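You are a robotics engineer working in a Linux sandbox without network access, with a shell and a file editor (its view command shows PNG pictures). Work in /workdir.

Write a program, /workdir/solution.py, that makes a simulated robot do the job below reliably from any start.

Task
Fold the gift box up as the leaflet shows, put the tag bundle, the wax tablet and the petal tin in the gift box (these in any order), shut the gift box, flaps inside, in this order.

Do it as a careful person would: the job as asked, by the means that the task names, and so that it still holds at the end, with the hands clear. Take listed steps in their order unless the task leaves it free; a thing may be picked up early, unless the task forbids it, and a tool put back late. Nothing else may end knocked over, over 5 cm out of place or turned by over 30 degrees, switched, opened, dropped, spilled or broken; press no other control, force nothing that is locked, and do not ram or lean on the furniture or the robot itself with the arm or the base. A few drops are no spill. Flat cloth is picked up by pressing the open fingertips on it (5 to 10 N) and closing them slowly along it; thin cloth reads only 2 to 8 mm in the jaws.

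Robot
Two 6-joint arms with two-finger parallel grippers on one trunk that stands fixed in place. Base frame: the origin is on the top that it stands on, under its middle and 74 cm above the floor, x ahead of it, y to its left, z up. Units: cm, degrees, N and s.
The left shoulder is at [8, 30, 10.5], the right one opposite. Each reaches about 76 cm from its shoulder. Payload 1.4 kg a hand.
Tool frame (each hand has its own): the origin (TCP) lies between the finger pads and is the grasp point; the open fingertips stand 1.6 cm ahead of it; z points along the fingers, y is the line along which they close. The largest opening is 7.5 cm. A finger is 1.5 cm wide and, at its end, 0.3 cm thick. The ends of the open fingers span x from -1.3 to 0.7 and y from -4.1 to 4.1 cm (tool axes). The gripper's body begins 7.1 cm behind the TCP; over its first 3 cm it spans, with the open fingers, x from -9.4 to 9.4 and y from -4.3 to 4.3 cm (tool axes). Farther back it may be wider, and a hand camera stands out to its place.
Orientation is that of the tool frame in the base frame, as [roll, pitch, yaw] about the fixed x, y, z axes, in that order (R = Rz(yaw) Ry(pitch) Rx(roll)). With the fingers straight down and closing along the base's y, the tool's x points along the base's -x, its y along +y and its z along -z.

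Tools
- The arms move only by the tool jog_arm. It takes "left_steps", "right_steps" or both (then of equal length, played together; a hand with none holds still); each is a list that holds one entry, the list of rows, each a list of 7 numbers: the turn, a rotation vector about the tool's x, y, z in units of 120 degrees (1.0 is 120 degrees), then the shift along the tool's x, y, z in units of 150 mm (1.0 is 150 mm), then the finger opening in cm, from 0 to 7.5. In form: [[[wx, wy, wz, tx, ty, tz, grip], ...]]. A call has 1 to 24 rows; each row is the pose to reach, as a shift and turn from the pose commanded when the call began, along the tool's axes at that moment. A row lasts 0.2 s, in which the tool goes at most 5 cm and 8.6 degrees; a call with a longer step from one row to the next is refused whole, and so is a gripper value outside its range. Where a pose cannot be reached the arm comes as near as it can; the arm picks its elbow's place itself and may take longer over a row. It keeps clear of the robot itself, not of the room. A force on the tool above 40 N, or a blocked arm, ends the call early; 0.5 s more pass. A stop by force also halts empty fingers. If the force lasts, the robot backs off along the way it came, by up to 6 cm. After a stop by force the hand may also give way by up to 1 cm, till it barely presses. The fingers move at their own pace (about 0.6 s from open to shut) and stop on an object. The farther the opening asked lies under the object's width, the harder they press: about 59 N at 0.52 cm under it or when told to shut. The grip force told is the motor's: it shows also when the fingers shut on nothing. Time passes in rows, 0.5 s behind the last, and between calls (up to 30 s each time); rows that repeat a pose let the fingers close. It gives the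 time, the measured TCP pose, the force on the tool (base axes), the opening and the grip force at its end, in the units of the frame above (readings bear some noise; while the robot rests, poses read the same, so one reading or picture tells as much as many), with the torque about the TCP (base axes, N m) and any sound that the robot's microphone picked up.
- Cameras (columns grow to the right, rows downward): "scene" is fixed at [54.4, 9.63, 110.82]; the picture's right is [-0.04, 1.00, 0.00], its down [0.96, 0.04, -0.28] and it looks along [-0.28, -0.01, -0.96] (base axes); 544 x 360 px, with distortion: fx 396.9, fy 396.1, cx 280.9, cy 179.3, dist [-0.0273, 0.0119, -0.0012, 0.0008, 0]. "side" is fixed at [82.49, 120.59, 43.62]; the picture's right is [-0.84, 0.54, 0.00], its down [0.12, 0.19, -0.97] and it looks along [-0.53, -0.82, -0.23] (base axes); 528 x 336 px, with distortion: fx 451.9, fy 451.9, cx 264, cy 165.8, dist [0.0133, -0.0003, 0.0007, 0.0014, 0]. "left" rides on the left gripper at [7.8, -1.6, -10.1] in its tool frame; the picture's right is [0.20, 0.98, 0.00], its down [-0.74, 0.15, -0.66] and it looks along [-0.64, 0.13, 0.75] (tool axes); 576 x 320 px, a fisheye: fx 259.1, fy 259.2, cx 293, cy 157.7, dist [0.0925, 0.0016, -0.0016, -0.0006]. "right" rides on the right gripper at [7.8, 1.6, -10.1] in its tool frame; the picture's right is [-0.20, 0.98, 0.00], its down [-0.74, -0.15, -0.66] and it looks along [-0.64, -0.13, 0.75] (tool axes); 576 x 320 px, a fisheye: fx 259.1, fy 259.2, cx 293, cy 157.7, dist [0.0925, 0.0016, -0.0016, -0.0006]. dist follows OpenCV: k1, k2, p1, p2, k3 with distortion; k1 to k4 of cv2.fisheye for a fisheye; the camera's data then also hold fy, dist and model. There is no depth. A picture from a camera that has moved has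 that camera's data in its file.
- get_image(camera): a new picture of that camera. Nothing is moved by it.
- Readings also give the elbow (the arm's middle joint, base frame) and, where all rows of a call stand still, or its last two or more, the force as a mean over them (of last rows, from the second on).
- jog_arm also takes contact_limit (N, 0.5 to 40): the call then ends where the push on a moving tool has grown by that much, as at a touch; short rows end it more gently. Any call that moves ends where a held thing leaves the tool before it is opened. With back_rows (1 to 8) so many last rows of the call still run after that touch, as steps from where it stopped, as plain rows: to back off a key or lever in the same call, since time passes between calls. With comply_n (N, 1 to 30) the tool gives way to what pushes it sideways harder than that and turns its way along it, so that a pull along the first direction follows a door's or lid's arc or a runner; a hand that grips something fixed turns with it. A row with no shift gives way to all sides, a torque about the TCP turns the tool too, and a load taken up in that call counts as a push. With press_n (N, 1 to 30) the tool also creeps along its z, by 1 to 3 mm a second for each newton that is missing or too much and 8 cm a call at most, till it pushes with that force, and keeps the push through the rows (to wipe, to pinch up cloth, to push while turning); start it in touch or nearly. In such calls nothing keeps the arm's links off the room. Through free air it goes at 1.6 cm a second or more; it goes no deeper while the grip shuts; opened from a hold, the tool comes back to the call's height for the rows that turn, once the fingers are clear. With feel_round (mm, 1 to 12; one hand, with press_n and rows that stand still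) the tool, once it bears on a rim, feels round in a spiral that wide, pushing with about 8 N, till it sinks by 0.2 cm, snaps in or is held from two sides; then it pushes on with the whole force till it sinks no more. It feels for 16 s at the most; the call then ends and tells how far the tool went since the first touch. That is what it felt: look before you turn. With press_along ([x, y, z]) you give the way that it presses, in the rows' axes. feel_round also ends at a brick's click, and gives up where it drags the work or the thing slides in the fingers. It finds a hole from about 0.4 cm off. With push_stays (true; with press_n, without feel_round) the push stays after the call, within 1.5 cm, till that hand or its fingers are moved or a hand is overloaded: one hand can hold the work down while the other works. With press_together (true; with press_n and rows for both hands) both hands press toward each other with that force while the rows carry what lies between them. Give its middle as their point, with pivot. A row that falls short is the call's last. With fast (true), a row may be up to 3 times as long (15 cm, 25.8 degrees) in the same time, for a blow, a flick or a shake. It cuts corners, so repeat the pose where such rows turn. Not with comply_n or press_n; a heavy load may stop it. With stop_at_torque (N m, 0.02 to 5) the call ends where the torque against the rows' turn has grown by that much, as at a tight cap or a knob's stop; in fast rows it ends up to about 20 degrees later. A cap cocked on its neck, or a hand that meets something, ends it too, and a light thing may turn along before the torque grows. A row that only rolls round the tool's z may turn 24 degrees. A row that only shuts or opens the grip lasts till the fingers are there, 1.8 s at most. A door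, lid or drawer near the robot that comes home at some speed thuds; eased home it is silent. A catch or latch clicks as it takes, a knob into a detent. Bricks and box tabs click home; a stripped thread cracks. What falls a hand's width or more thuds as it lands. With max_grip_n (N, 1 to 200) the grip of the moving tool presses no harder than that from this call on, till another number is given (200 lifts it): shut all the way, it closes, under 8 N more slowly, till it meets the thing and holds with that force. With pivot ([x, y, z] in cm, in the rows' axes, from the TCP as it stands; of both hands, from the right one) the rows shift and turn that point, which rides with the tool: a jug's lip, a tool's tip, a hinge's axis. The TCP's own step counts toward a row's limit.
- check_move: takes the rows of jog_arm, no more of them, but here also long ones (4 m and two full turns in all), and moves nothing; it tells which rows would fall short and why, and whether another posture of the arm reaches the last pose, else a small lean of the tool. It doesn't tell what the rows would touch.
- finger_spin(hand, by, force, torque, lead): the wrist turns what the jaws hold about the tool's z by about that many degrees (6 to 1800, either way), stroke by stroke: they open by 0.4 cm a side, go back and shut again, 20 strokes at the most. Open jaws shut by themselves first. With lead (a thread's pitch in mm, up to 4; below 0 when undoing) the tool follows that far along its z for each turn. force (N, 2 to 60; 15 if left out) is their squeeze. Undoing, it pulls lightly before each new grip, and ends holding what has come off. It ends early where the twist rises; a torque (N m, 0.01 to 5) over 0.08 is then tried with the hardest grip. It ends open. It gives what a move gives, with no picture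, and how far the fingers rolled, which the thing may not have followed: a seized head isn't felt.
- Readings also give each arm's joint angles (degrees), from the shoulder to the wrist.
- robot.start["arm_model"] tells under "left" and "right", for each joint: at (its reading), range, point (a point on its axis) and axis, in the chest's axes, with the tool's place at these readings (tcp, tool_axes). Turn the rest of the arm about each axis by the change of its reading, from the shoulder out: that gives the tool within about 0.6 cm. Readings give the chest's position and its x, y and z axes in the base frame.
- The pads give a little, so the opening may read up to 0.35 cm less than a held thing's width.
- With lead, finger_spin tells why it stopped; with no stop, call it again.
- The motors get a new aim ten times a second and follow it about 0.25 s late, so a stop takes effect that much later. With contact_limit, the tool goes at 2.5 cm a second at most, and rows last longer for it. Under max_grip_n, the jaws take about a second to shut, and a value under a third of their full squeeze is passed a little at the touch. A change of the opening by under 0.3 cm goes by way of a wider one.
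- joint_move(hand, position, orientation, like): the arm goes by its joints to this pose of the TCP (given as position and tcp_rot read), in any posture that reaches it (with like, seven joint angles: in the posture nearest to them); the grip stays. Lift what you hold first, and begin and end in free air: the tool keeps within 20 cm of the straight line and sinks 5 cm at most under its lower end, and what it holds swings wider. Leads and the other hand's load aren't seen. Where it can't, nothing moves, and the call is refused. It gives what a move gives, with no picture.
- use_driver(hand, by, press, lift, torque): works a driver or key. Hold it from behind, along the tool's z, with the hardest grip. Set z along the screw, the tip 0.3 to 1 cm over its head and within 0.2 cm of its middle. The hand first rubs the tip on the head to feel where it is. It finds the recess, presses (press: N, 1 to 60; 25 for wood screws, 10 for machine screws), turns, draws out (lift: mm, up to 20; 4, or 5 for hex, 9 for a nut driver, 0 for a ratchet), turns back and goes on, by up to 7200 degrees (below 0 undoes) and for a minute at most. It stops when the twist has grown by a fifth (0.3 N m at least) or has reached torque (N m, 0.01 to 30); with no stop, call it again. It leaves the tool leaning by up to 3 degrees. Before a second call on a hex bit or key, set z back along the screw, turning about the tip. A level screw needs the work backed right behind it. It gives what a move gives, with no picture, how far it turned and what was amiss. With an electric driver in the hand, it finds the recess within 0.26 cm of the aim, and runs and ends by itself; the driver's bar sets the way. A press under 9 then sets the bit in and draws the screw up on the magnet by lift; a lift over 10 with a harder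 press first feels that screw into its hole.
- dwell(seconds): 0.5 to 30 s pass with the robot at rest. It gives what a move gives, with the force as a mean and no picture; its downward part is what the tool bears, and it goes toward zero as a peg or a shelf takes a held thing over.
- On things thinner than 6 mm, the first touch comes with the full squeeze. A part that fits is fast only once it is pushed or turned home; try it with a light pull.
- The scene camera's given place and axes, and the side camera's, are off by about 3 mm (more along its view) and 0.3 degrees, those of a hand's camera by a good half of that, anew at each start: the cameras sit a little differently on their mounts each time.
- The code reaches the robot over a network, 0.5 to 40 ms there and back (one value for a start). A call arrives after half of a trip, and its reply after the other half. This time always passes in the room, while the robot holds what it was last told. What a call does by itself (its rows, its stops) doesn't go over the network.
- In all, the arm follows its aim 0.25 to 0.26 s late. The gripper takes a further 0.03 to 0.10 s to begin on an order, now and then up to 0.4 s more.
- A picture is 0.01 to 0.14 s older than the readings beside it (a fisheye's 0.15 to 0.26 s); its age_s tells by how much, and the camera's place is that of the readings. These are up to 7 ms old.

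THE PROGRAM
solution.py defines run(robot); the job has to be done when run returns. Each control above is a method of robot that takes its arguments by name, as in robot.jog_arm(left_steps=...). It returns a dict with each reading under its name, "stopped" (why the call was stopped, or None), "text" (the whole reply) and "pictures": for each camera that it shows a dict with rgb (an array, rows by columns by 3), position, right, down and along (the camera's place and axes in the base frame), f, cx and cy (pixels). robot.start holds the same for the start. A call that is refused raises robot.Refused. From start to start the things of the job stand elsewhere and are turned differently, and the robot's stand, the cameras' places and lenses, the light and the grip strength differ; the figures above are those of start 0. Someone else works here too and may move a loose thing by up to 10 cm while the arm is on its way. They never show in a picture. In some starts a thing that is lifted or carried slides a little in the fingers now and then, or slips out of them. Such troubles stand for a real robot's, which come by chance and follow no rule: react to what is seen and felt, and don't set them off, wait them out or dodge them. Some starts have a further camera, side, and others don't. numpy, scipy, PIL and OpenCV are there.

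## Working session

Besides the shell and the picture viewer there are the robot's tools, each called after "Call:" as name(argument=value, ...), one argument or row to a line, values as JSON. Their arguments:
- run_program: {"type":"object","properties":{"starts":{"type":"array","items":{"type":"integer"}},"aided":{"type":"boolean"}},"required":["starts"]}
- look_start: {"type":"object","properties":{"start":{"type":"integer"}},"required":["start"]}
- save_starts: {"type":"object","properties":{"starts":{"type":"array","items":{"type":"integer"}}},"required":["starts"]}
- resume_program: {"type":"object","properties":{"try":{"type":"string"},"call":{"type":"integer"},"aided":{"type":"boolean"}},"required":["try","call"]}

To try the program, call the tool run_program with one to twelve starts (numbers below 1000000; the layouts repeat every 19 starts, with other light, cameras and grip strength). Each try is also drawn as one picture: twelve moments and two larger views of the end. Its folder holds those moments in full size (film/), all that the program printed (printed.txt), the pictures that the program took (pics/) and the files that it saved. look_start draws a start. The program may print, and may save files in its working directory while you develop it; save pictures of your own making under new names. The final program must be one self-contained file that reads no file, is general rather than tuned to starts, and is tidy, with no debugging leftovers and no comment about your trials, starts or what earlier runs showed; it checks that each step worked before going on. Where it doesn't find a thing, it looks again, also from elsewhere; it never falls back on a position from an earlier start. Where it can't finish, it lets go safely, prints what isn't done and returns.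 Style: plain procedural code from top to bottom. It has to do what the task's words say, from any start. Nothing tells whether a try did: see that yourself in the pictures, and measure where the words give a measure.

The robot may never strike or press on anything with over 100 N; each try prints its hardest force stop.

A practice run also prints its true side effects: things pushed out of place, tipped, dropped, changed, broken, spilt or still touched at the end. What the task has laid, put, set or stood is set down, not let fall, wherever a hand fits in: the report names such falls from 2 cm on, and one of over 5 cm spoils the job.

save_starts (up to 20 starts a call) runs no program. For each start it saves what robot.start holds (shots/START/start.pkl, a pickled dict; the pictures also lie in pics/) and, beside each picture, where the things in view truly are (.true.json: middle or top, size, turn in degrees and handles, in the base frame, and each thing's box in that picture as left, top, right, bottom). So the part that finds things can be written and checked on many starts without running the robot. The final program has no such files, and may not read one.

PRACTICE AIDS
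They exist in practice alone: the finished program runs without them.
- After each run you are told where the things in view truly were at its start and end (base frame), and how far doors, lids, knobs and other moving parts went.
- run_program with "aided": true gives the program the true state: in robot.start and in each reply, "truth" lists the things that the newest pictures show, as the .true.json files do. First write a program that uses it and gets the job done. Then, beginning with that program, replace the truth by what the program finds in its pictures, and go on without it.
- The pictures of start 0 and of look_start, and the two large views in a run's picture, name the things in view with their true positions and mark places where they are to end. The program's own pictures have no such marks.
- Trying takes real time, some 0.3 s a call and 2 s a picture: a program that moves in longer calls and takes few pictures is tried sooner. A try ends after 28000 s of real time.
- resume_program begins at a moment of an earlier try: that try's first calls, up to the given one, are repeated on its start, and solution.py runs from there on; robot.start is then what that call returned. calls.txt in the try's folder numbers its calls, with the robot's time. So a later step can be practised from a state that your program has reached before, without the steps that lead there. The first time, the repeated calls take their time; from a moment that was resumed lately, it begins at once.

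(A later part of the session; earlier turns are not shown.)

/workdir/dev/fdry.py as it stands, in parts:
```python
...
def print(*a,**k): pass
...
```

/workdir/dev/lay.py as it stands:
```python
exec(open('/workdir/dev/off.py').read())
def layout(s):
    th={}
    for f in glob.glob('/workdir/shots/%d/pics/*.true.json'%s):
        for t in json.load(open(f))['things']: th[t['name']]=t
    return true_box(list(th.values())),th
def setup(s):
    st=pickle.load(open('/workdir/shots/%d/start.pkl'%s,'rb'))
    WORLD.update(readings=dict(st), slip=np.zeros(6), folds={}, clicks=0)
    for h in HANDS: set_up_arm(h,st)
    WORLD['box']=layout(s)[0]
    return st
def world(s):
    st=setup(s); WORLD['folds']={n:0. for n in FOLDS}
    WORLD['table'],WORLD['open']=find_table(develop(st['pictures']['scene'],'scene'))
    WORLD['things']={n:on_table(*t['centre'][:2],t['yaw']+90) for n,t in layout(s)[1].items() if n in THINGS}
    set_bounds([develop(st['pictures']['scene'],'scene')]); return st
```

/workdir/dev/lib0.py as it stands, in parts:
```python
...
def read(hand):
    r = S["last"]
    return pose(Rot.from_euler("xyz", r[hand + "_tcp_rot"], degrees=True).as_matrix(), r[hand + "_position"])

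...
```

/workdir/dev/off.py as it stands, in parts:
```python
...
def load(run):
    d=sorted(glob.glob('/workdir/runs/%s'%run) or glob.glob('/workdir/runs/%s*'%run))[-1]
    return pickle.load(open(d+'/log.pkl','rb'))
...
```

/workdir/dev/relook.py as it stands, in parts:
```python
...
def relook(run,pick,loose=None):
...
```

```bash
cd /workdir; cat > dev/bk.py <<'E'
import pickle,sys,glob,re,numpy as np
for d in sorted(sum((glob.glob('runs/'+g) for g in sys.argv[1:]),[])):
    t=open(d+'/diag.txt').read()
    m=re.search(r'PLAN raise the back wall \d.*?\[(\d+)\]   8:',t,re.S)
    if not m: continue
    L={e['n']:e for e in pickle.load(open(d+'/log.pkl','rb'))['log']}
    n=int(m[1]); out=d[5:]
    B=L[n-1]['world']['box']
    for k in (n-1,n,n+1,n+2):
        r=L[k]['r']; T={x['name']:x for x in r.get('truth',[])}
        p=T.get('gift box back wall',{}).get('pivot')
        out+=' | w%.2f f%.0f'%(r['left_width'],r['left_finger_force'])+(' piv(%.1f %.1f %.1f)'%tuple((np.linalg.inv(B)@np.r_[p,1])[:3]) if p else '')+' t%s'%T.get('gift box',{}).get('tilt')
    print(out,'over %.1f'%(np.linalg.inv(L[n]['world']['table'])@B)[0,3], 'x %.1f'%B[0,3])
E
python3 dev/bk.py '076*' '073*'
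```

```text
073_start73 | w0.91 f35 piv(-6.6 -0.1 0.2) t0 | w0.90 f35 piv(-0.6 -0.9 0.1) t90 | w0.90 f35 piv(-0.6 -0.9 0.1) t90 | w0.90 f35 piv(-6.4 0.3 0.2) t0 over -1.4 x 29.5
073_start74 | w0.92 f28 piv(-6.6 -0.1 0.2) t0 | w0.99 f32 piv(-2.5 -1.0 0.1) t84 | w0.97 f31 piv(-2.3 -1.0 0.1) t86 | w0.91 f28 piv(-6.5 -0.5 0.2) t1 over -1.9 x 29.1
073_start75 | w0.91 f36 piv(-6.2 0.2 0.2) t0 | w0.91 f39 piv(-0.7 -0.7 0.1) t89 | w0.90 f39 piv(-0.6 -0.7 0.1) t90 | w0.90 f40 piv(-6.0 -0.2 0.2) t1 over -2.0 x 28.5
073_start78 | w0.90 f41 piv(-6.2 0.0 0.2) t0 | w1.01 f48 piv(-7.9 -1.2 0.1) t73 | w0.98 f46 piv(-7.7 -1.2 0.1) t75 | w0.88 f41 piv(-6.1 -0.2 0.2) t1 over -1.9 x 29.0
073_start80 | w0.92 f31 piv(-6.5 0.2 0.2) t0 | w0.91 f33 piv(-7.5 -0.5 0.1) t87 | w0.91 f32 piv(-7.4 -0.5 0.1) t88 | w0.90 f31 piv(-6.2 -0.2 0.2) t1 over -2.3 x 29.4
073_start82 | w0.91 f31 piv(-6.7 -0.0 0.2) t0 | w0.94 f34 piv(-2.3 -0.9 0.1) t86 | w0.93 f31 piv(-2.2 -0.8 0.1) t87 | w0.92 f30 piv(-6.4 -0.4 0.2) t1 over -1.7 x 29.5
073_start86 | w0.91 f41 piv(-6.4 0.3 0.2) t0 | w0.92 f41 piv(-1.0 -0.6 0.1) t89 | w0.91 f41 piv(-0.8 -0.6 0.1) t90 | w0.91 f42 piv(-6.1 -0.3 0.2) t1 over -2.0 x 29.2
073_start87 | w0.89 f34 piv(-6.5 0.0 0.2) t0 | w0.89 f34 piv(-0.9 -0.4 0.1) t89 | w0.88 f33 piv(-0.8 -0.4 0.1) t90 | w0.88 f33 piv(-6.2 -0.4 0.2) t1 over -1.4 x 29.7
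073_start88 | w0.89 f32 piv(-6.2 0.2 0.2) t0 | w0.94 f32 piv(-3.4 -1.0 0.2) t91 | w0.90 f34 piv(-3.4 -1.0 0.2) t91 | w0.90 f31 piv(-6.0 -0.0 0.2) t0 over -1.3 x 32.6
073_start89 | w0.91 f27 piv(-6.8 0.2 0.2) t0 | w0.92 f27 piv(-1.3 -0.6 0.1) t89 | w0.91 f27 piv(-1.3 -0.6 0.1) t90 | w0.91 f27 piv(-6.6 0.0 0.2) t0 over -1.2 x 30.6
073_start91 | w0.88 f36 piv(-6.5 0.1 0.2) t0 | w0.93 f36 piv(-7.0 -0.7 0.1) t89 | w0.92 f36 piv(-6.8 -0.7 0.1) t90 | w0.89 f36 piv(-6.5 -0.0 0.2) t0 over -1.1 x 30.3
076_start100 | w0.87 f43 piv(-6.3 0.1 0.2) t0 | w0.96 f48 piv(-5.6 -1.1 0.1) t74 | w0.95 f46 piv(-5.5 -1.1 0.1) t75 | w0.86 f43 piv(-6.2 -0.2 0.2) t0 over -2.0 x 28.9
076_start101 | w0.89 f42 piv(-6.4 0.2 0.2) t0 | w0.91 f42 piv(-1.5 -0.6 0.1) t88 | w0.91 f42 piv(-1.4 -0.6 0.1) t89 | w0.91 f42 piv(-6.4 -0.1 0.2) t1 over -1.3 x 29.2
076_start102 | w0.91 f27 piv(-6.4 0.0 0.2) t0 | w1.46 f53 piv(-6.6 0.0 0.1) t59 | w1.44 f53 piv(-6.5 0.0 0.1) t59 | w0.89 f24 piv(-5.7 0.8 0.3) t1 over -1.1 x 30.4
076_start103 | w0.89 f32 piv(-6.2 -0.3 0.2) t0 | w1.17 f48 piv(-6.8 -1.2 0.1) t69 | w1.12 f44 piv(-6.5 -1.2 0.1) t70 | w0.85 f52 piv(-6.3 -0.4 0.2) t0 over -1.9 x 29.0
076_start104 | w0.91 f32 piv(-6.4 0.0 0.3) t0 | w1.00 f38 piv(-8.5 -0.9 0.1) t75 | w0.98 f36 piv(-8.4 -0.9 0.1) t76 | w0.91 f32 piv(-6.5 0.1 0.2) t0 over -1.7 x 29.9
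076_start107 | w0.90 f30 piv(-6.6 0.1 0.2) t0 | w0.91 f30 piv(-5.2 -0.7 0.2) t88 | w0.90 f30 piv(-4.9 -0.6 0.2) t89 | w0.89 f30 piv(-6.5 0.1 0.3) t1 over -1.5 x 32.8
076_start109 | w0.91 f32 piv(-6.5 0.0 0.2) t0 | w1.03 f38 piv(-5.9 -0.9 0.1) t73 | w1.00 f38 piv(-5.7 -0.9 0.1) t74 | w0.91 f31 piv(-6.5 -0.1 0.2) t1 over -0.9 x 29.3
076_start95 | w0.87 f30 piv(-6.1 -0.3 0.2) t0 | w0.99 f36 piv(-7.9 -0.7 0.1) t84 | w0.96 f34 piv(-7.8 -0.9 0.1) t86 | w0.94 f31 piv(-5.9 -0.6 0.2) t0 over -1.9 x 33.6
076_start96 | w0.90 f37 piv(-6.5 0.0 0.2) t0 | w0.89 f37 piv(-0.7 -0.6 0.1) t88 | w0.89 f37 piv(-0.6 -0.6 0.1) t89 | w0.90 f36 piv(-6.3 0.0 0.2) t0 over -1.3 x 29.5
076_start97 | w0.93 f29 piv(-6.4 0.0 0.2) t0 | w1.17 f44 piv(-8.8 -0.8 0.1) t71 | w1.08 f42 piv(-8.6 -0.8 0.1) t72 | w0.90 f29 piv(-6.1 0.0 0.2) t0 over -1.5 x 29.8
076_start98 | w0.89 f42 piv(-6.4 -0.0 0.2) t0 | w0.93 f44 piv(-2.2 -1.5 0.1) t88 | w0.90 f43 piv(-2.0 -1.3 0.1) t89 | w0.90 f42 piv(-6.2 -0.4 0.2) t1 over -2.1 x 30.7
076_start99 | w0.92 f28 piv(-6.5 0.0 0.2) t0 | w1.07 f37 piv(-2.5 -0.7 0.1) t82 | w1.03 f34 piv(-2.4 -0.7 0.1) t84 | w0.91 f27 piv(-6.2 -0.3 0.2) t1 over -1.9 x 29.6
```

```bash
cd /workdir; ls -t dev | head -60 | tr '\n' ' '; grep -l "'obs'" dev/*.py; cat dev/w.py; cat src/c_see.py | sed -n 1,140p
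```

```text
bk.py pick.py x58.py slot.py inb.py lid.py x57.py e.sh x56.py x55.py blk.py tab.py lk.py wt2.py x54.py tt.py x53.py relook.py lay.py off.py hold.py meet.py wall.py lean.py wt.py xs.py fdry.py fwhy.py fmap.py x21.py d.sh x31.py emap.py rw.py chk.py e20.py jumps.py top.py drags.py dry.py drysum.sh dryall.sh smap.py e19.py w.py cal.py sum.sh begin.py vw.py sub.py th.py sur.py all.py trk.py ovl.py trkall.sh res2.py res.py data.py raw.py dev/relook.py
dev/trk.py
# w.py RUN CALL 'step expr' : why a step has no plan in the state at that call
exec(open('/workdir/dev/off.py').read())
def goto(run,n):
    for e in replay(run):
        if e['n']>=n: break
def whystep(step):
    for o in step['ways']():
        o={h:list(v) for h,v in o.items()}
        for h in o: why(step['label'][:10],h,o[h])
        print('  ->',choose(o)[0])
if __name__=='__main__' and len(sys.argv)>3:
    goto(sys.argv[1],int(sys.argv[2])); print(WORLD['box'][:2,3],yaw_of(WORLD['box']),WORLD['bounds'],WORLD['open'],{k:v[:2,3] for k,v in WORLD['things'].items()},WORLD['table'][:2,3])
    whystep(eval(sys.argv[3]))

# ---------------------------------------------------------------- the box and the cameras

# The box's frame: origin under the middle of its floor, x to the front wall, y to the left side, z up.
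CARD = 0.3
FRONT, FLANK = 6.25, 9.15
THINGS = {"tag bundle": (8.0, 4.8, 1.6), "wax tablet": (6.2, 3.8, 1.6), "petal tin": (4.6, 4.6, 1.7)}
OBLONG = ["tag bundle", "wax tablet"]
# Corners of a finger (y from its pad outward) and of half the gripper's body, as the hand's own camera sees them.
FINGER_CORNERS = np.array([[0.3, 0, 1.6], [-0.6, 0, 1.6], [-0.6, 0.4, 1.6], [0.6, 0, -6.5], [0.6, 2.2, -4.2], [0.6, 2.2, -6.5], [-9, 0, -5], [-3, 2.2, -3]])
PALM_CORNERS = np.array([[0.8, 0, -6.4], [0.8, 4.5, -6.4], [0.8, 4.5, -12], [0.8, 0, -12]])


def mirrored(half):
    return half + [(x, -y) for x, y in half[::-1]]


def cut_pattern():
    """For each panel: its parent, a point and the direction of its crease, and its outline when flat."""
    panels = {
        "floor": (None, (0, 0), (1, 0), mirrored([(FRONT, FLANK), (-FRONT, FLANK)])),
        "front": ("floor", (FRONT, 0), (0, -1), mirrored([(10.55, 9.3), (FRONT, 9.3)])),
        "top": ("front", (10.55, 0), (0, -1), mirrored([(11.25, 8.85), (10.55, 8.85)])),
        "inner": ("top", (11.25, 0), (0, -1),
                  mirrored([(15.22, 3.4), (15.5, 3.6), (15.5, 6.5), (15.22, 6.7), (15.22, 8.65), (11.25, 8.85)])),
        "back": ("floor", (-FRONT, 0), (0, 1), mirrored([(-FRONT, 9.3), (-10.55, 9.3)])),
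        "lid": ("back", (-10.55, 0), (0, 1), mirrored([(-10.55, 8.7), (-22.1, 8.7)])),
        "flap": ("lid", (-22.1, 0), (0, 1), mirrored([(-22.1, 8.1), (-25.48, 7.0)])),
    }
    for s in (1, -1):
        for name, parent, point, axis, outline in (
            ("side", "floor", (0, FLANK * s), (s, 0), [(5.9, FLANK), (5.9, 13.45), (-5.9, 13.45), (-5.9, FLANK)]),
            ("front ear", ("side", s), (5.9, 0), (0, -1), [(11.4, 9.6), (11.4, 12.2), (9.5, 13.2), (5.9, 13.2), (5.9, 9.6)]),
            ("back ear", ("side", s), (-5.9, 0), (0, 1), [(-5.9, 9.6), (-5.9, 13.2), (-9, 13.2), (-10.8, 12.2), (-10.8, 9.6)]),
            ("wing", "lid", (0, 8.7 * s), (s, 0),
             [(-11.1, 8.7), (-11.8, 10.1), (-13.3, 11.35), (-15.2, 12.08), (-20.1, 12.08), (-21.25, 8.7)]),
        ):
            panels[name, s] = (parent, point, axis, [(x, y * s) for x, y in outline])
    return panels


PANELS = cut_pattern()


def panel_poses(folds):
    poses = {}
    for name, (parent, point, axis, _) in PANELS.items():
        poses[name] = poses.get(parent, np.eye(4)) @ about([*point, CARD / 2], [*axis, 0], folds.get(name, 0))
    return poses


def panel_map():
    """The flat blank at a pixel a millimetre, with its origin in the middle: the number of the panel there, or -1."""
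    numbers = np.full((641, 641), -1, np.int32)
    for number, panel in enumerate(PANELS.values()):
        cv2.fillPoly(numbers, [np.int32(np.round(np.array(panel[3]) * 160 + 5120))], number, shift=4)
    return numbers


def panel_at(x, y):
    return PANEL_MAP[tuple((np.clip(10 * part, -320, 320) + 320.5).astype(int) for part in (y, x))]


def rim_points():
    """Points along the flat panels' outlines: the number of their panel, their place, and the way out of the panel."""
    rows = []
    for number, panel in enumerate(PANELS.values()):
        corners = np.array([[x, y, CARD / 2] for x, y in panel[3]])
        for a, b in zip(corners, np.roll(corners, -1, 0)):
            count, out = round(np.linalg.norm(b - a) / 0.45), unit(np.cross(b - a, UP) * cv2.contourArea(np.float32(panel[3]), True))
            rows += [(number, a + (b - a) * (k + 0.5) / count, out) for k in range(count)]
    return map(np.array, zip(*rows))


def panel_grid(number, outline):
    """Points all over a flat panel."""
    x, y = np.mgrid[-26:16:0.7, -14:14:0.7]
    inside = panel_at(x, y) == number
    return np.array([[*spot, CARD / 2] for spot in [*zip(x[inside], y[inside]), *outline, *RIM[RIM_PANEL == number, :2]]])


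PANEL_MAP = panel_map()
RIM_PANEL, RIM, RIM_OUT = rim_points()
IS_CUT = panel_at(*(RIM + 0.14 * RIM_OUT).T[:2]) < 0
GRIDS = {name: panel_grid(number, panel[3]) for number, (name, panel) in enumerate(PANELS.items())}


@functools.lru_cache(4)
def folded_rim(folds):
    poses = np.array(list(panel_poses(dict(folds)).values()))
    return poses, np.einsum("nij,nj->ni", poses[RIM_PANEL, :3, :3], RIM) + poses[RIM_PANEL, :3, 3]


def box_rim():
    """Where the panels and the points of their rims are."""
    poses, points = folded_rim(tuple(WORLD["folds"].items()))
    return WORLD["box"] @ poses, apply(WORLD["box"], points)


def given_camera(picture):
    R = np.column_stack([picture["right"], picture["down"], picture["along"]])
    return pose(Rotation.from_matrix(R).as_matrix(), picture["position"])


def place_camera(picture, slack=np.zeros(6)):
    """Note where a picture was truly taken from, given the slack in the joints at that moment."""
    name, picture["slack"] = picture["camera"], slack
    if name in HANDS:
        picture["pose"] = true_pose(name, picture["joints"] + slack - ARM[name]["slack"]) @ ARM[name]["mount"] @ nudge(ARM[name]["errors"][9:])
    else:
        picture["pose"] = given_camera(picture) @ nudge(WORLD["slip"])


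def project(picture, points):
    c = (np.asarray(points, float) - picture["pose"][:3, 3]) @ picture["pose"][:3, :3]
    k = picture.get("dist", np.zeros(5))
    if picture.get("model") == "fisheye":
        r = np.hypot(c[..., 0], c[..., 1]) + 1e-9
        t = np.arctan2(r, c[..., 2])
        t2 = np.minimum(t * t, 2.5)
        scale = t * (1 + t2 * (k[0] + t2 * (k[1] + t2 * (k[2] + t2 * k[3])))) / r
        x, y = c[..., 0] * scale, c[..., 1] * scale
    else:
        a, b = c[..., 0] / c[..., 2], c[..., 1] / c[..., 2]
        r2 = np.minimum(a * a + b * b, 2.0)
        scale = 1 + r2 * (k[0] + r2 * (k[1] + r2 * k[4]))
        x = a * scale + 2 * k[2] * a * b + k[3] * (r2 + 2 * a * a)
        y = b * scale + k[2] * (r2 + 2 * b * b) + 2 * k[3] * a * b
    return np.stack([picture["f"] * x + picture["cx"], picture.get("fy", picture["f"]) * y + picture["cy"]], -1)


def sample(image, pixels):
    pixels = pixels.astype(np.float32)
    return cv2.remap(image, pixels[..., 0], pixels[..., 1], cv2.INTER_LINEAR, borderMode=cv2.BORDER_CONSTANT)


def develop(picture, camera):
    """Add to a picture what the measurements need: how green each pixel is, and the arm's posture."""
    smooth = cv2.GaussianBlur(picture["rgb"].astype(np.float32), (0, 0), 0.7)
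    excess = np.maximum(smooth[..., 1] - smooth[..., 0], 0)
```

```bash
cd /workdir; cat dev/off.py dev/trk.py dev/relook.py; sed -n 140,373p src/c_see.py
```

```text
# offline helpers: exec the sources, load runs
import glob,pickle,json,os,sys
for f in ['a_geom','b_arm','c_see']+[os.path.basename(x)[:-3] for x in sorted(glob.glob('/workdir/src/[d-m]_*.py'))]+['dbg']:
    exec(compile(open('/workdir/src/%s.py'%f).read(),f,'exec'))
def load(run):
    d=sorted(glob.glob('/workdir/runs/%s'%run) or glob.glob('/workdir/runs/%s*'%run))[-1]
    return pickle.load(open(d+'/log.pkl','rb'))
def replay(run):
    D=load(run); WORLD['readings']=dict(D['start'])
    for e in D['log']:
        WORLD['readings'].update(e['r']); ARM.update({h:{'slack':np.zeros(6),'failed':[],'stuck':np.zeros((0,6)),**a} for h,a in e['arm'].items()}); WORLD.update(e['world'])
        yield e
def tile(ims,cols,f='/workdir/v/a.png'):
    h=max(i.shape[0] for i in ims);w=max(i.shape[1] for i in ims)
    W=np.zeros((h*((len(ims)+cols-1)//cols),w*cols,3),np.uint8)
    for k,i in enumerate(ims): W[h*(k//cols):,w*(k%cols):][:i.shape[0],:i.shape[1]]=i
    cv2.imwrite(f,W[...,::-1])
exec(open('/workdir/dev/data.py').read())
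NAME={v:SHORT[k] for k,v in TRUE_NAME.items()}
def checked(*a): pass
_ft=find_thing
def find_thing(p,n,r): return len(p)>1 and _ft(p,n,r)
def cached(run):
    f='/tmp/pics_%s.pkl'%run
    return pictures_of(run)
def evaluate(run,verbose=False,want=(),last=9999):
    P=cached(run); obs=load(run)['obs']; state=None; old=set(); E=[]; ims=[]
    for o in obs:
        pics=[P[n] for n in o['pics']]; p=pics[-1]
        if p['n']>last or p['true']['tilt']>9: break
        if len(pics)<2: continue
        ARM.update(p['arm']); WORLD.update(p['world']); WORLD['readings']=p['readings']
        WORLD.update(o['world'])
        if state:
            if 'box' not in o['loose']: WORLD['box']=state[0]
            WORLD['folds']={**state[1],**{k:o['world']['folds'][k] for k in o['loose'] if k in FOLDS}}
            if list(o['loose'])==['lid','flap']: WORLD['folds']['back']=90
        t=time.time(); ok=observe(pics,list(o['loose']),state[1] if state else WORLD['folds']); t=time.time()-t
        state=(WORLD['box'],WORLD['folds'])
        seen=set().union(*[q['true']['seen'] for q in pics]); tf=p['true']['folds']; D=inverse(p['true']['box'])@WORLD['box']
        err={k:WORLD['folds'][k]-tf[k] for k in seen}
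        E.append((D[0,3],D[1,3],yaw_of(D),err))
        ag=[agreement(q)[1,0]/(agreement(q)[1,1]+1) for q in pics]
        bad={k:v for k,v in err.items() if abs(v)>(6 if k not in('top','inner') else 15)}
        new={k for k in bad if k not in old}; old=set(bad)
        if verbose or new or not ok or np.hypot(*D[:2,3])>0.35 or abs(yaw_of(D))>1 or p['n'] in want:
            print(run,p['n'],ok,[NAME.get(k,k) for k in o['loose']],'box %.2f %.2f %.1f'%E[-1][:3],' '.join('%s %.0f/%.0f'%(NAME[k],WORLD['folds'][k],tf[k]) for k in FOLDS if k in bad or k in o['loose']),'ag',np.array(ag),'tilt',p['true']['tilt'],'%.1fs'%t)
        if p['n'] in want: ims+=[draw(q,1) for q in pics]
    print(run,'box rms',np.sqrt(np.mean([np.square(e[:3]) for e in E],0)),'mean',np.mean([e[:3] for e in E],0),' '.join('%s %.1f'%(NAME[k],np.sqrt(np.mean([e[3][k]**2 for e in E if k in e[3]]))) for k in FOLDS if any(k in e[3] for e in E)))
    if ims: tile(ims,3)
if __name__=='__main__':
    a=sys.argv[1:]
    if a and a[-1].isdigit() and len(a)>1 and len(a[-1])<4 and not a[-1].startswith('0'): evaluate(a[0],want=[int(x) for x in a[1:]],last=max(int(x) for x in a[1:]))
    else:
        for run in a or ['038','039','040','042','044_start0','045','044_start2','044_start3','044_start5']: evaluate(run)
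# relook.py GLOBS : re-run the look after the lock step with the back ears loose
exec(open('/workdir/dev/off.py').read())
def relook(run,pick,loose=None):
    D=load(run); E={e['n']:e for e in D['log']}
    for o in D['obs']:
        if not pick(o): continue
        pics=[]; WORLD['readings']=dict(D['start']); TRUTH.clear()
        for e in D['log']:
            WORLD['readings'].update(e['r']); TRUTH.update({x['name']:x for x in e['r'].get('truth',[])})
            if e['n'] in o['pics']:
                ARM.update({h:{'stuck':np.zeros((0,6)),**a} for h,a in e['arm'].items()}); WORLD.update(e['world'])
                c=next(iter(e['r']['pictures'])); p=develop(e['r']['pictures'][c],c); p['n']=e['n']; pics.append(p)
            if e['n']==o['pics'][-1]: break
        WORLD.update(o['world']); print(run[:3],run[9:],end=' '); observe(pics,loose or o['loose'],o['before'])
if __name__=='__main__':
  for g in sys.argv[1:]:
    for d in sorted(glob.glob('/workdir/runs/'+g+'*')):
        relook(d.split('/')[-1],lambda o:o['loose']==['front','top','inner'],TRAY[-1]['loose'])
    excess = np.maximum(smooth[..., 1] - smooth[..., 0], 0)
    green = excess / (smooth[..., 1] + smooth[..., 0] + 12)
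    green /= np.median(green[green > 0.12]) if (green > 0.12).any() else 1.0
    picture = dict(picture, camera=camera, smooth=smooth, green=np.minimum(green, 1),
                   cues=np.dstack([np.minimum(green, 1) / 0.7, np.log(excess + 3) / 0.4]))
    if camera in HANDS:
        tool = given_camera(picture) @ inverse(ARM[camera]["mount"])
        picture["joints"] = solve_chain(camera, tool) - PLAY * ARM[camera]["lead"] / FRICTION
    place_camera(picture)
    picture["clear"] = not_robot(picture)
    picture["card"] = cv2.resize((2 * picture["green"] - 1) * picture["clear"], None, fx=0.5, fy=0.5, interpolation=cv2.INTER_AREA)
    return picture


def not_robot(picture):
    """1 on the pixels that the robot does not hide."""
    name, camera, mask = picture["camera"], picture["pose"], np.ones(picture["green"].shape, np.float32)
    balls = np.vstack([MAST] + [arm_balls(hand, read_joints(hand), ARM[hand]["grip"]) for hand in HANDS if hand != name])
    circle = turn(UP, np.arange(0, 360, 30))[:, :, 0]
    for *centre, radius in balls:
        ray = centre - camera[:3, 3]
        if ray @ camera[:3, 2] > radius:
            ring = centre + (radius + 1.0) * circle @ facing(ray, camera[:3, 0]).T
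            cv2.fillPoly(mask, [np.int32(project(picture, ring))], 0)
    for s in (1, -1) * (name in HANDS):
        finger = (FINGER_CORNERS + [0, WORLD["readings"][name + "_width"] / 2, 0]) * [1, s, 1]
        for corners in (finger, PALM_CORNERS * [1, s, 1]):
            cv2.fillPoly(mask, [cv2.convexHull(np.int32(project(picture, apply(camera @ inverse(ARM[name]["mount"]), corners))))], 0)
    return cv2.erode(mask, np.ones((13, 13)) if name in HANDS else np.ones((3, 3)), borderValue=0)


def look(camera):
    return develop(note(WORLD["robot"].get_image(camera=camera))["pictures"][camera], camera)


def expected_edges(picture):
    """The rim points that should show in a picture, as a step from the card to the background or as a brown cut between green on both sides.
    For each: its number, pixel and normal, the length it stands for, and how far along the normal to find green twice, no green, and the edge."""
    camera, (poses, points) = picture["pose"], box_rim()
    pixels = project(picture, points)
    index = np.flatnonzero(sample(picture["clear"], pixels[None])[0] > 0.5)
    rays, axes = points[index] - camera[:3, 3], poses[RIM_PANEL[index], :3, :3]
    distance, out = np.linalg.norm(rays, axis=1), np.einsum("nij,nj->ni", axes, RIM_OUT[index])
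    along = np.cross(axes[..., 2], out)
    aside = np.cross(rays, along)
    aside /= np.linalg.norm(aside, axis=1, keepdims=True)
    half = CARD / 2 * np.abs((axes[..., 2] * aside).sum(1)) * picture["f"] / distance
    probes = rays + np.multiply.outer([-1, 0, 1], ((half + 1.5) * distance / picture["f"])[:, None] * aside)
    eyes = np.float32(apply(inverse(poses), camera[:3, 3]).T[..., None, None])
    ways = np.float32(np.tensordot(poses[:, :3, :3].T, probes, (1, 2)))
    depth = (np.float32([0, CARD])[:, None, None, None] - eyes[2]) / (ways[2] + 1e-9)
    hit = (panel_at(eyes[0] + depth * ways[0], eyes[1] + depth * ways[1]) == np.arange(len(poses))[:, None, None]) & (depth > 0)
    hidden = (hit[:, :, 1] & (depth[:, :, 1] < 1 - 0.5 / distance) & (np.arange(len(poses))[:, None] != RIM_PANEL[index])).any((0, 1))
    (before, _, beyond), cut = hit.any((0, 1)), IS_CUT[index] & ((out * rays).sum(1) < 0)
    step, line = before != beyond, before & beyond & cut & (half > 0.35)
    ahead = project(picture, points[index] + 0.45 * along) - pixels[index]
    length = np.linalg.norm(ahead, axis=1) + 1e-9
    normals = ahead[:, ::-1] * [-1, 1] * (np.where(before, 1, -1) / length)[:, None]
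    inside = np.where(cut, -half, half) - 3
    offsets = np.where(line, [-half - 4, half + 4, 0 * half, 0 * half], [inside, inside, half + 2.5, half]).T
    index, pixels, normals, length, offsets = (part[(step | line) & ~hidden] for part in (index, pixels[index], normals, length, offsets))
    crowding = np.maximum(0, 1 - cdist(pixels, pixels) / 6) @ length / 6
    return index, pixels, normals, length / np.maximum(crowding, 1), offsets


def edge_strength(picture, spots, normals, offsets):
    """How much the picture looks like the expected edges, 0 to 1, when each is moved to each of its spots."""
    a, b, c = (sample(picture["cues"], spots + (normals * offsets[:, k, None])[:, None]) for k in range(3))
    step, line = np.moveaxis(np.minimum(a, b) - c, 2, 0)
    return np.where(offsets[:, 1:2] > offsets[:, :1], line, step).clip(0, 1)


def agreement(picture):
    """How many pixels of the expected edges the picture bears out, and how many there are: of all, and of the outline alone."""
    index, pixels, normals, length, offsets = expected_edges(picture)
    spots = pixels[:, None] + np.array([[-1], [0], [1]]) * normals[:, None] * (2 if picture["camera"] in HANDS else 0.5)
    seen = edge_strength(picture, spots, normals, offsets).max(1) if len(index) else 0
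    return np.array([[(part * seen).sum(), part.sum()] for part in (length, length * (offsets[:, 0] == offsets[:, 1]))])


def find_edges(picture, reach):
    """Look across the expected edges, `reach` pixels each way: the rim points whose edge is found, where, their normals and weights."""
    index, pixels, normals, length, offsets = expected_edges(picture)
    if len(index) == 0:
        return index, pixels, normals, length
    tried, each, line = np.arange(-reach, reach + 0.01, 0.5), np.arange(len(index)), offsets[:, 1:2] > offsets[:, :1]
    spots = pixels[:, None] + tried[:, None] * normals[:, None]
    inner, outer = (sample(picture["smooth"], spots + (normals * np.where(line, side * (offsets[:, 1:2] - 3), offsets[:, 3:] + side))[:, None])
                    for side in (-0.5, 0.5))
    peaks = np.where(line, 200 + (inner + outer) @ [1, -1, 0], (outer - inner) @ [0.7, 0.15, 0.15])
    score = (edge_strength(picture, spots, normals, offsets) > 0.7) * peaks * np.exp(-0.5 * (tried / reach) ** 2)
    best = np.clip(score.argmax(1), 1, len(tried) - 2)
    for _ in range(6):
        best = np.clip(best + peaks[each[:, None], best[:, None] + [-1, 0, 1]].argmax(1) - 1, 1, len(tried) - 2)
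    a, b, c = peaks[each, best - 1], peaks[each, best], peaks[each, best + 1]
    offset = tried[best] + 0.5 * np.clip(0.5 * (a - c) / np.minimum(a - 2 * b + c, -1e-6), -1, 1)
    found = score.max(1) > 2
    return index[found], (pixels + offset[:, None] * normals)[found], normals[found], length[found] / 12


def fit_outline(pictures, adopt, guess, prior, spread, slack, reaches):
    """Tune values, which adopt(values) puts into effect, and the slack in the joints at each hand's picture,
    till the box's rims lie on their edges in the pictures."""
    slacks = np.ravel([picture["slack"] for picture in pictures if picture["camera"] in HANDS])
    values, prior, spread = np.r_[guess, slacks], np.r_[prior, 0 * slacks], np.r_[spread, 0 * slacks + slack]

    def apply_values(x):
        adopt(x[:len(guess)])
        each = iter(x[len(guess):].reshape(-1, 6))
        for picture in pictures:
            place_camera(picture, next(each) if picture["camera"] in HANDS else np.zeros(6))

    def misses(x):
        apply_values(x)
        points = box_rim()[1]
        return np.concatenate([((project(picture, points[index]) - pixels) * normals).sum(1)
                               for picture, (index, pixels, normals, _) in zip(pictures, edges)])

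    for reach in reaches:
        apply_values(values)
        spans = [reach if picture["camera"] in HANDS else max(2, reach / 3) for picture in pictures]
        edges = list(map(find_edges, pictures, spans))
        noise = np.repeat(spans, [len(found[0]) for found in edges]) / 3
        miss, trust = misses(values), np.concatenate([found[3] for found in edges]) / noise ** 2
        J = np.array([(misses(values + 0.01 * e) - miss) / 0.01 for e in np.eye(len(values))]).T
        change = np.zeros(len(values))
        for ease in (2, 1.4, 1, 1, 1):
            weight = trust / (1 + ((miss + J @ change) / noise / ease) ** 2) ** 2
            H = J.T @ (J * weight[:, None]) + np.diag(spread ** -2.0)
            change = -np.linalg.solve(H, J.T @ (weight * miss) + (values - prior) / spread ** 2)
        values = values + change
    apply_values(values)


def overlap(picture):
    """How many more pixels of card than of background the picture shows within the box's outline."""
    pixels, mask = np.int32(8 * project(picture, box_rim()[1]) - 4), np.zeros_like(picture["card"])
    for number in range(len(PANELS)):
        cv2.fillPoly(mask, [pixels[RIM_PANEL == number]], 4, shift=4)
    return np.vdot(mask, picture["card"])


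def climb(merit, best, strides):
    """Three values near the given ones with the highest merit."""
    for stride in strides:
        best = max((best + stride * np.array(way) for way in itertools.product((0, 1, -1), repeat=3)), key=merit)
    return best


def search_box(pictures, turns):
    """Lay the box roughly over its area in the pictures: from where it was, or, turned, from the largest green patch in the last one."""
    def merit(x):
        WORLD["box"] = on_table(x[0], x[1], 3 * x[2])
        return sum(overlap(picture) / (8 if picture["camera"] in HANDS else 1) for picture in pictures)

    grid, (x, y), yaw = np.arange(-60, 80, 0.5), WORLD["box"][:2, 3], yaw_of(WORLD["box"])
    card = from_above(pictures[-1], pictures[-1]["green"], np.eye(4), grid, grid) > 0.5
    _, _, sizes, middles = cv2.connectedComponentsWithStats(np.uint8(card))
    middle, own = grid[0] + middles[np.argmax([0, *sizes[1:, 4]])] / 2, apply(inverse(WORLD["box"]), box_rim()[1].mean(0))
    starts = sorted((np.r_[middle - (turn(UP, yaw + more) @ own)[:2], (yaw + more) / 3] for more in turns), key=merit)[-len(turns) // 4:]
    merit(max((climb(merit, start, (3, 2, 2, 1, 1, 0.5, 0.25)) for start in [np.r_[x, y, yaw / 3], *starts]), key=merit))


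def rough_wrist_offsets(hand, pictures):
    """The wrist's offsets that lay the blank best over its area in the pictures."""
    def merit(offsets):
        set_errors(hand, np.r_[0, 0, 0, offsets, np.zeros(9)])
        for picture in pictures:
            place_camera(picture)
        return sum(map(overlap, pictures))

    return np.r_[0, 0, 0, climb(merit, np.zeros(3), (4, 4, 2, 2, 1, 1, 0.5)), np.zeros(9)]


ERROR_SPREAD = np.r_[0.4, 0.4, 0.4, 4, 2, 4, [0.25] * 3, [0.15] * 6]
DROOP = -0.4 * np.eye(15)[8]  # the error to be expected: the tool hangs lower than it reads


def fit_calibration(pictures):
    """Find both arms' errors, the scene camera's slip and the blank's pose from pictures of the flat blank."""
    def adopt(x):
        set_errors("left", x[:15])
        set_errors("right", x[15:30])
        WORLD.update(slip=x[30:36], box=on_table(*x[36:]))

    place = np.r_[WORLD["box"][:2, 3], yaw_of(WORLD["box"])]
    rough = [rough_wrist_offsets(hand, [p for p in pictures if p["camera"] == hand]) for hand in HANDS]
    spread = np.r_[ERROR_SPREAD, ERROR_SPREAD, 0.3, 0.3, 0.6, [0.3] * 3, 3, 3, 5]
    fit_outline(pictures, adopt, np.r_[rough[0], rough[1], np.zeros(6), place], np.r_[DROOP, DROOP, np.zeros(6), place], spread, 0.3, (24, 16, 12, 8, 5, 4))


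def from_above(picture, image, frame, xs, ys):
    """An image of the picture, resampled on a grid of a frame's x-y plane."""
    x, y = np.meshgrid(xs, ys)
    return sample(image, project(picture, apply(frame, np.stack([x, y, 0 * x], -1))))


def find_table(picture):
    """The table's front edge as a frame whose x points off the table, and whether floor is seen beyond each of its sides."""
    grid = np.arange(-80, 80.01, 0.25)
    colour = from_above(picture, picture["smooth"], np.eye(4), grid, grid)
    card = from_above(picture, picture["green"], np.eye(4), grid, grid) > 0.2
    tint = (colour[..., 0] - colour[..., 2]) / (colour[..., 0] + colour[..., 2] + 10)
    around = (cv2.dilate(np.uint8(card), np.ones((41, 41))) > 0) & ~card
    usable = cv2.erode(~card * from_above(picture, picture["clear"], np.eye(4), grid, grid), np.ones((3, 3)))
    unlike = np.clip((tint - np.median(tint[around])) / 0.16, 0, 1)
    maps = np.float32(np.dstack([usable * unlike, usable * (1 - unlike)]))

    def turned(yaw):
        return cv2.warpAffine(maps, cv2.getRotationMatrix2D((len(grid) // 2,) * 2, float(yaw), 1), maps.shape[:2])

    def edge_at(yaw, width):
        floor, top = np.moveaxis(turned(yaw), 2, 0)
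        steps = (top[:, :-2 * width] * floor[:, 2 * width:] - floor[:, :-2 * width] * top[:, 2 * width:]).sum(0)
        steps[grid[width:-width] < max(15, heading(yaw) @ WORLD["box"][:3, 3] - 5)] = 0
        return steps.max(), yaw, grid[width + steps.argmax()]

    yaw = max(edge_at(yaw_of(WORLD["box"]) + change, 5) for change in range(-60, 61, 2))[1]
    _, yaw, distance = max(edge_at(yaw + change, 2) for change in np.arange(-2.5, 2.6, 0.25))
    floor = turned(yaw)[:, (grid > distance - 45) & (grid < distance - 3), 0] > 0.8
    is_open = {s: floor[s * grid > 25].sum() / 16 > 180 for s in (1, -1)}
    distance -= 2.5 * max(0, heading(yaw) @ picture["position"] - distance) / picture["position"][2]
    return on_table(*distance * heading(yaw)[:2], yaw), is_open


def find_wall(pictures, s):
    """How far to side s of the table's frame the dark seam between the table and a wall lies, or None if the scene shows none."""
    xs, ys, shares = np.arange(-55, -3, 0.5), s * np.arange(35, 110, 0.5), []
    for picture in (picture for picture in pictures if picture["camera"] == "scene"):
        light, clear = (from_above(picture, image, WORLD["table"], xs, ys) for image in (np.log(picture["smooth"].sum(2) + 24), picture["clear"]))
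        dark = np.minimum(light[:-10], light[10:]) - light[5:-5]
        shares.append((np.clip(dark / 0.06, -1, 1) * cv2.erode(clear, np.ones((11, 11)))[5:-5]).mean(1))
    shares = np.max(shares, 0)
    return abs(ys[5 + shares.argmax()]) if shares.max() > 0.33 else None
```

```bash
cd /workdir; export OMP_NUM_THREADS=1 OPENBLAS_NUM_THREADS=1; cat > dev/rl2.py <<'E'
exec(open('/workdir/dev/relook.py').read().split("if __name__")[0])
for g in sys.argv[2:]:
    for d in sorted(glob.glob('/workdir/runs/'+g+'*')):
        r=d.split('/')[-1]
        if sys.argv[1]=='b': relook(r,lambda o:o['loose']==['back','lid'] and len(o['pics'])<4,['back','lid','front','top','inner'])
        else: relook(r,lambda o:o['loose']==['box'] and o['world']['folds']['front']>80,['box','front','top','inner'])
E
(python3 dev/rl2.py b 076 073 > /tmp/b.txt 2>&1 &) ; timeout 560 python3 dev/rl2.py m 076 > /tmp/m.txt 2>&1; cut -c1-200 /tmp/b.txt | sed 's/sl[lr]([^)]*)//g'; cut -c1-200 /tmp/m.txt | sed 's/sl[lr]([^)]*)//g'
```

```text
076 100 [337] see box,FW,WT,IW 0.98 FW=89 WT=87 IW=92  ERR box(-0.09 0.15 0.4)
076 100 [389] see box,FW,WT,IW 0.97 FW=89 WT=87 IW=92  ERR box(-0.09 0.12 0.3)
076 100    share 0.82
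[453] see box,FW,WT,IW 0.97 FW=89 WT=87 IW=92 moved(0.6 0.1 0.3)  ERR box(0.05 0.11 0.5)
076 100 [511] see box,FW,WT,IW 0.91 FW=89 WT=87 IW=92  ERR box(-0.07 0.17 -0.1)
076 101 [365] see box,FW,WT,IW 0.98 FW=89 WT=87 IW=92  ERR box(-0.39 -0.15 -0.5)
076 101 [421] see box,FW,WT,IW 0.96 FW=89 WT=87 IW=92  ERR box(0.03 -0.07 -0.7)
076 103 [352] see box,FW,WT,IW 0.97 FW=89 WT=87 IW=92  ERR box(-0.17 0.13 0.1)
076 103 [406] see box,FW,WT,IW 0.95 FW=89 WT=87 IW=92  ERR box(-0.12 0.08 0.0) pet(1.4 -0.2 162)
076 103 [494] see box,FW,WT,IW 0.93 FW=89 WT=87 IW=92  ERR box(-0.07 0.09 0.3)
076 104 [361] see box,FW,WT,IW 0.98 FW=89 WT=87 IW=92  ERR box(0.05 0.12 0.2)
076 104 [502] see box,FW,WT,IW 0.87 FW=89 WT=87 IW=92  ERR box(0.29 0.08 -0.1)
076 107 [373] see box,FW,WT,IW 0.98 FW=89 WT=87 IW=92 moved(-1.2 -0.8 1.7)  ERR box(-0.31 0.32 -0.4)
076 107 [425] see box,FW,WT,IW 0.98 FW=89 WT=87 IW=92  ERR box(-0.31 0.13 0.3)
076 107 [529] see box,FW,WT,IW 0.95 FW=89 WT=87 IW=92  ERR box(-0.28 0.11 0.2)
076 107 [540] see box,FW,WT,IW 0.95 FW=89 WT=87 IW=92  ERR box(-0.31 0.12 -0.1)
076 107 [552] see box,FW,WT,IW 0.96 FW=89 WT=87 IW=92 moved(4.9 5.1 11.6)  ERR box(-0.19 0.18 0.2)
076 109 [385] see box,FW,WT,IW 0.98 FW=89 WT=87 IW=92  ERR box(-0.06 0.16 0.3) pet(1.2 0.2 -167)
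076 109 [439] see box,FW,WT,IW 0.96 FW=89 WT=87 IW=92  ERR box(-0.01 0.01 0.4)
076 109 [543] see box,FW,WT,IW 0.94 FW=89 WT=87 IW=92  ERR box(-0.04 0.12 0.1)
076 95 [328] see box,FW,WT,IW 0.95 FW=89 WT=87 IW=92  ERR box(-0.04 -0.03 -0.1)
076 95 [382] see box,FW,WT,IW 0.93 FW=89 WT=87 IW=92 moved(-0.3 0.4 -0.3)  ERR box(0.05 -0.12 0.0)
076 96 [369] see box,FW,WT,IW 0.96 FW=89 WT=87 IW=92  ERR box(-0.27 -0.15 0.2)
076 96 [421] see box,FW,WT,IW 0.93 FW=89 WT=87 IW=92  ERR box(-0.34 -0.14 0.2)
076 97 [355] see box,FW,WT,IW 0.97 FW=89 WT=87 IW=92  ERR box(-0.13 0.05 0.1)
076 97 [407] see box,FW,WT,IW 0.98 FW=89 WT=87 IW=92  ERR box(-0.08 0.06 0.3)
076 98 [374] see box,FW,WT,IW 0.98 FW=89 WT=87 IW=92 moved(-0.6 -0.1 0.7)  ERR box(-0.14 0.14 -0.3)
076 98 [426] see box,FW,WT,IW 0.98 FW=89 WT=87 IW=92  ERR box(-0.30 0.16 0.4)
076 98 [526] see box,FW,WT,IW 0.92 FW=89 WT=87 IW=92  ERR box(-0.20 0.26 0.0)
076 98 [556] see box,FW,WT,IW 0.92 FW=89 WT=87 IW=92  ERR box(-0.23 0.23 0.4)
076 98 [591] see box,FW,WT,IW 0.93 FW=89 WT=87 IW=92 moved(-0.1 0.6 -1.2)  ERR box(-0.15 0.21 0.4)
076 99 [369] see box,FW,WT,IW 0.98 FW=89 WT=87 IW=92  ERR box(-0.10 -0.09 -0.2)
076 99 [423] see box,FW,WT,IW 0.98 FW=89 WT=87 IW=92  ERR box(-0.06 -0.06 -0.1)
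076 99 [511] see box,FW,WT,IW 0.98 FW=89 WT=87 IW=92  ERR box(0.09 -0.07 -0.1)
```

```bash
cd /workdir; cut -c1-200 /tmp/b.txt | sed 's/sl[lr]([^)]*)//g'; grep -h -B8 FAILED runs/07[36]_*/diag.txt | grep -E "PLAN|FAILED|stopped|short" | cut -c1-150; cat dev/sub.py; cat dev/dry.py
```

```text
   [254] stopped in row 1 (left hand): the arm was blocked; the commanded pose is now the measured one
   [255] stopped in row 3 (left hand): the arm was blocked; the commanded pose is now the measured one
   FAILED
PLAN put the petal tin in inf
PLAN move the box within reach 2.04 | l az-90 dip90 cam90 joints 0.1 things 1.3 | r az60 dip71 cam-114 joints 1.2 | gap 5.2
   FAILED
   FAILED
   FAILED
PLAN raise a side 2.03 | l az-110 dip52 cam173 itself 0.3 | r az10 dip75 cam-170 | gap 8.2
   [82] left hand short: row 6 (row 6: the arm would meet the robot's body; short by 0.5 cm and 0.0 degrees)
   FAILED
   [308] heard: click, click; stopped in row 4 (right hand): the arm was blocked; the commanded pose is now the measured one
   [309] stopped in row 4 (right hand): the arm was blocked; the commanded pose is now the measured one
   FAILED
PLAN   anew inf
PLAN put the wax tablet in 1.42 | r az108 dip90 cam-72 fingers 1.0 | l az120 dip67 cam-56 joints 1.5 | gap 14.3
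   [457] stopped in row 9 (right hand): the held thing left the tool; the commanded pose is now the measured one
   FAILED
PLAN put the petal tin in inf
PLAN move the box within reach 0.77 | r az90 dip90 cam-90 things 0.9 | l az121 dip67 cam-56 joints 1.5 | gap 24.4
   FAILED
PLAN move the box within reach 0.41 | r az90 dip90 cam-90 | l az121 dip67 cam-55 joints 1.5 | gap 25.9
   FAILED
PLAN move the box within reach 0.61 | r az90 dip90 cam-90 | l az122 dip67 cam-55 joints 1.5 | gap 14.6
   FAILED
PLAN move the petal tin aside 1.31 | l az90 dip90 cam-90 | r az102 dip70 cam-77 joints 1.2 | gap 37.6
PLAN   anew inf
PLAN move the petal tin aside 1.31 | l az71 dip90 cam-109 | r az102 dip70 cam-77 joints 1.2 | gap 36.1
   FAILED
PLAN raise a side inf
PLAN move the petal tin aside 1.23 | l az-118 dip90 cam62 | r az1 dip69 cam-176 joints 1.2 | gap 21.7
   FAILED
PLAN put the petal tin in inf
PLAN get the petal tin into the open 1.71 | l az-149 dip75 cam31 itself 0.6 | r az123 dip70 cam-58 joints 1.2 | gap 41.0
PLAN   anew inf
PLAN get the petal tin into the open 2.15 | l az108 dip90 cam-72 walls 1.1 itself 0.2 | r az124 dip70 cam-57 joints 1.2 | gap 44.9
   [458] left hand short: row 8 (row 8: the arm would meet the robot's body; short by 1.0 cm and 1.0 degrees)
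   FAILED
PLAN raise a side inf
PLAN move the wax tablet aside 1.37 | r az-2 dip90 cam178 | l az-6 dip71 cam177 joints 1.5 | gap 27.4
   FAILED
   FAILED
PLAN raise the back wall 1.66 | l az-90 dip60 cam90 | r az-0 dip67 cam176 joints 1.2 | gap 23.1
   FAILED
PLAN shut the lid 15.08 | l az19 dip36 cam-78 | r az-180 dip68 cam90 walls 0.2 | gap 0.3
PLAN move the box within reach 0.42 | r az90 dip90 cam-90 | l az121 dip73 cam-64 joints 1.4 | gap 25.5
   FAILED
PLAN shut the lid 14.70 | l az19 dip36 cam-78 | r az-180 dip68 cam90 walls 0.5 | gap 0.3
PLAN move the box within reach 0.69 | r az90 dip75 cam-90 | l az120 dip73 cam-64 joints 1.4 | gap 23.0
   FAILED
PLAN shut the lid 14.56 | l az19 dip36 cam-78 | r az-180 dip68 cam90 walls 0.8 | gap 0.3
PLAN move the box within reach 0.92 | r az90 dip90 cam-90 | l az120 dip73 cam-65 joints 1.4 | gap 24.5
   FAILED
   [267] stopped in row 1 (left hand): the held thing left the tool; the commanded pose is now the measured one
   FAILED
PLAN put the tag bundle in 2.15 | r az112 dip90 cam-68 itself 0.2 fingers 1.5 | l az120 dip64 cam-57 joints 1.3 | gap 17.4
   [430] right hand short: row 7 (row 7: the arm would meet the robot's body; short by 0.9 cm and 1.0 degrees)
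   FAILED
PLAN   anew inf
PLAN get the petal tin into the open 1.93 | l az-63 dip75 cam117 itself 0.6 | r az106 dip72 cam-79 | gap 27.6
PLAN   anew inf
PLAN get the petal tin into the open 2.25 | l az-76 dip75 cam104 itself 0.3 | r az106 dip72 cam-79 | gap 27.3
   [507] left hand short: row 8 (row 8: the arm would meet the robot's body; short by 0.4 cm and 0.0 degrees)
   FAILED
def sub(f,a,b,n=1):
    f={'a':'src/a_geom.py','b':'src/b_arm.py','c':'src/c_see.py','d':'src/d_plan.py','e':'src/e_track.py','f':'src/f_fold.py','g':'src/g_job.py'}.get(f,f)
    f=f if f.startswith('/') else '/workdir/'+f
    s=open(f).read(); assert s.count(a)>=1,(f,a); open(f,'w').write(s.replace(a,b) if n==0 else s.replace(a,b,n))
# dry run of the job against an ideal kinematic robot; every step succeeds. usage: dry.py starts...
exec(open('/workdir/dev/lay.py').read())
class R:
    calls=0
    def jog_arm(s,**k):
        r={'text':'time','stopped':None}; s.calls+=1
        for h in HANDS:
            T=chain(h,ARM[h]['aim'])[0]
            r[h+'_position']=T[:3,3]; r[h+'_tcp_rot']=Rotation.from_matrix(T[:3,:3]).as_euler('xyz',degrees=True); r[h+'_width']=ARM[h]['grip']
        return r
    dwell=jog_arm
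def note(r): WORLD['readings'].update(r); return r
tell=lambda *a,**k:None
holds=lambda *a:True
look=lambda c:{'camera':c,'slack':np.zeros(6)}
_perform=perform; LAST={}
def perform(paths):
    p=next(iter(paths.values())); LAST.clear()
    if 'thing' in p[0]: LAST[p[0]['thing']]=p[-3]['pose']@inverse(p[2]['pose'])@WORLD['things'][p[0]['thing']]
    return _perform(paths)
def observe(p,loose,before):
    if LAST: WORLD['things']={**WORLD['things'],**LAST}; LAST.clear()
    WORLD['clicks']=2*is_tray(); WORLD['folds']={k:np.float64(v+np.random.normal(0,1.5)*(k in loose)) for k,v in WORLD['folds'].items()}
    if 'back' in loose and WORLD['folds']['lid']<50: WORLD['folds']['back']=np.random.uniform(33,50)
    if 'box' in loose: move_box(WORLD['box']@on_table(*np.random.normal(0,[.35,.35,.8])))
    return True
if '-v' not in sys.argv:
    def show(label,cost,paths): print('%s %.1f%s;'%(label.replace('the ','')[:14],cost,next(iter(paths))[0] if paths else ''),end=' ',flush=True)
_approach=approach; BAD={}
def approach(step,limit):
    p=_approach(step,limit)
    if p: BAD.clear()
    else: BAD[step['label']]=step
    return p
def blame():
    print('\n  AT',WORLD['box'][:2,3],round(yaw_of(WORLD['box'])),{k[:3]:v[:2,3].round().tolist() for k,v in WORLD['things'].items()},np.round(WORLD['bounds']),WORLD['folds']['back'].round())
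    for l,step in BAD.items():
        for o in list(step['ways']())[:2]:
            h=next(iter(o)); v=list(o[h]); why('%s n%d'%(l[:12],len(v)),h,v[::1+len(v)//300],1)
    pickle.dump((ARM,{k:v for k,v in WORLD.items() if k!='robot'}),open('/tmp/dry/%d.pkl'%s,'wb'))
_reach=reach
def reach(h,g,limit=IMPOSSIBLE):
    r=_reach(h,g,limit)
    if not r: pickle.dump((ARM,{k:v for k,v in WORLD.items() if k!='robot'},h,g),open('/tmp/reach%d.pkl'%s,'wb'))
    return r
for s in [int(a) for a in sys.argv[1:] if a.isdigit()]:
    t=time.time(); world(s); WORLD['robot']=R(); retire(); print('== START',s)
    survey=lambda r:None; R.Refused=KeyboardInterrupt; run(WORLD['robot'])
    if BAD: blame()
    print('RESULT',s,'%.0fs'%(time.time()-t),WORLD['robot'].calls,flush=True)
```

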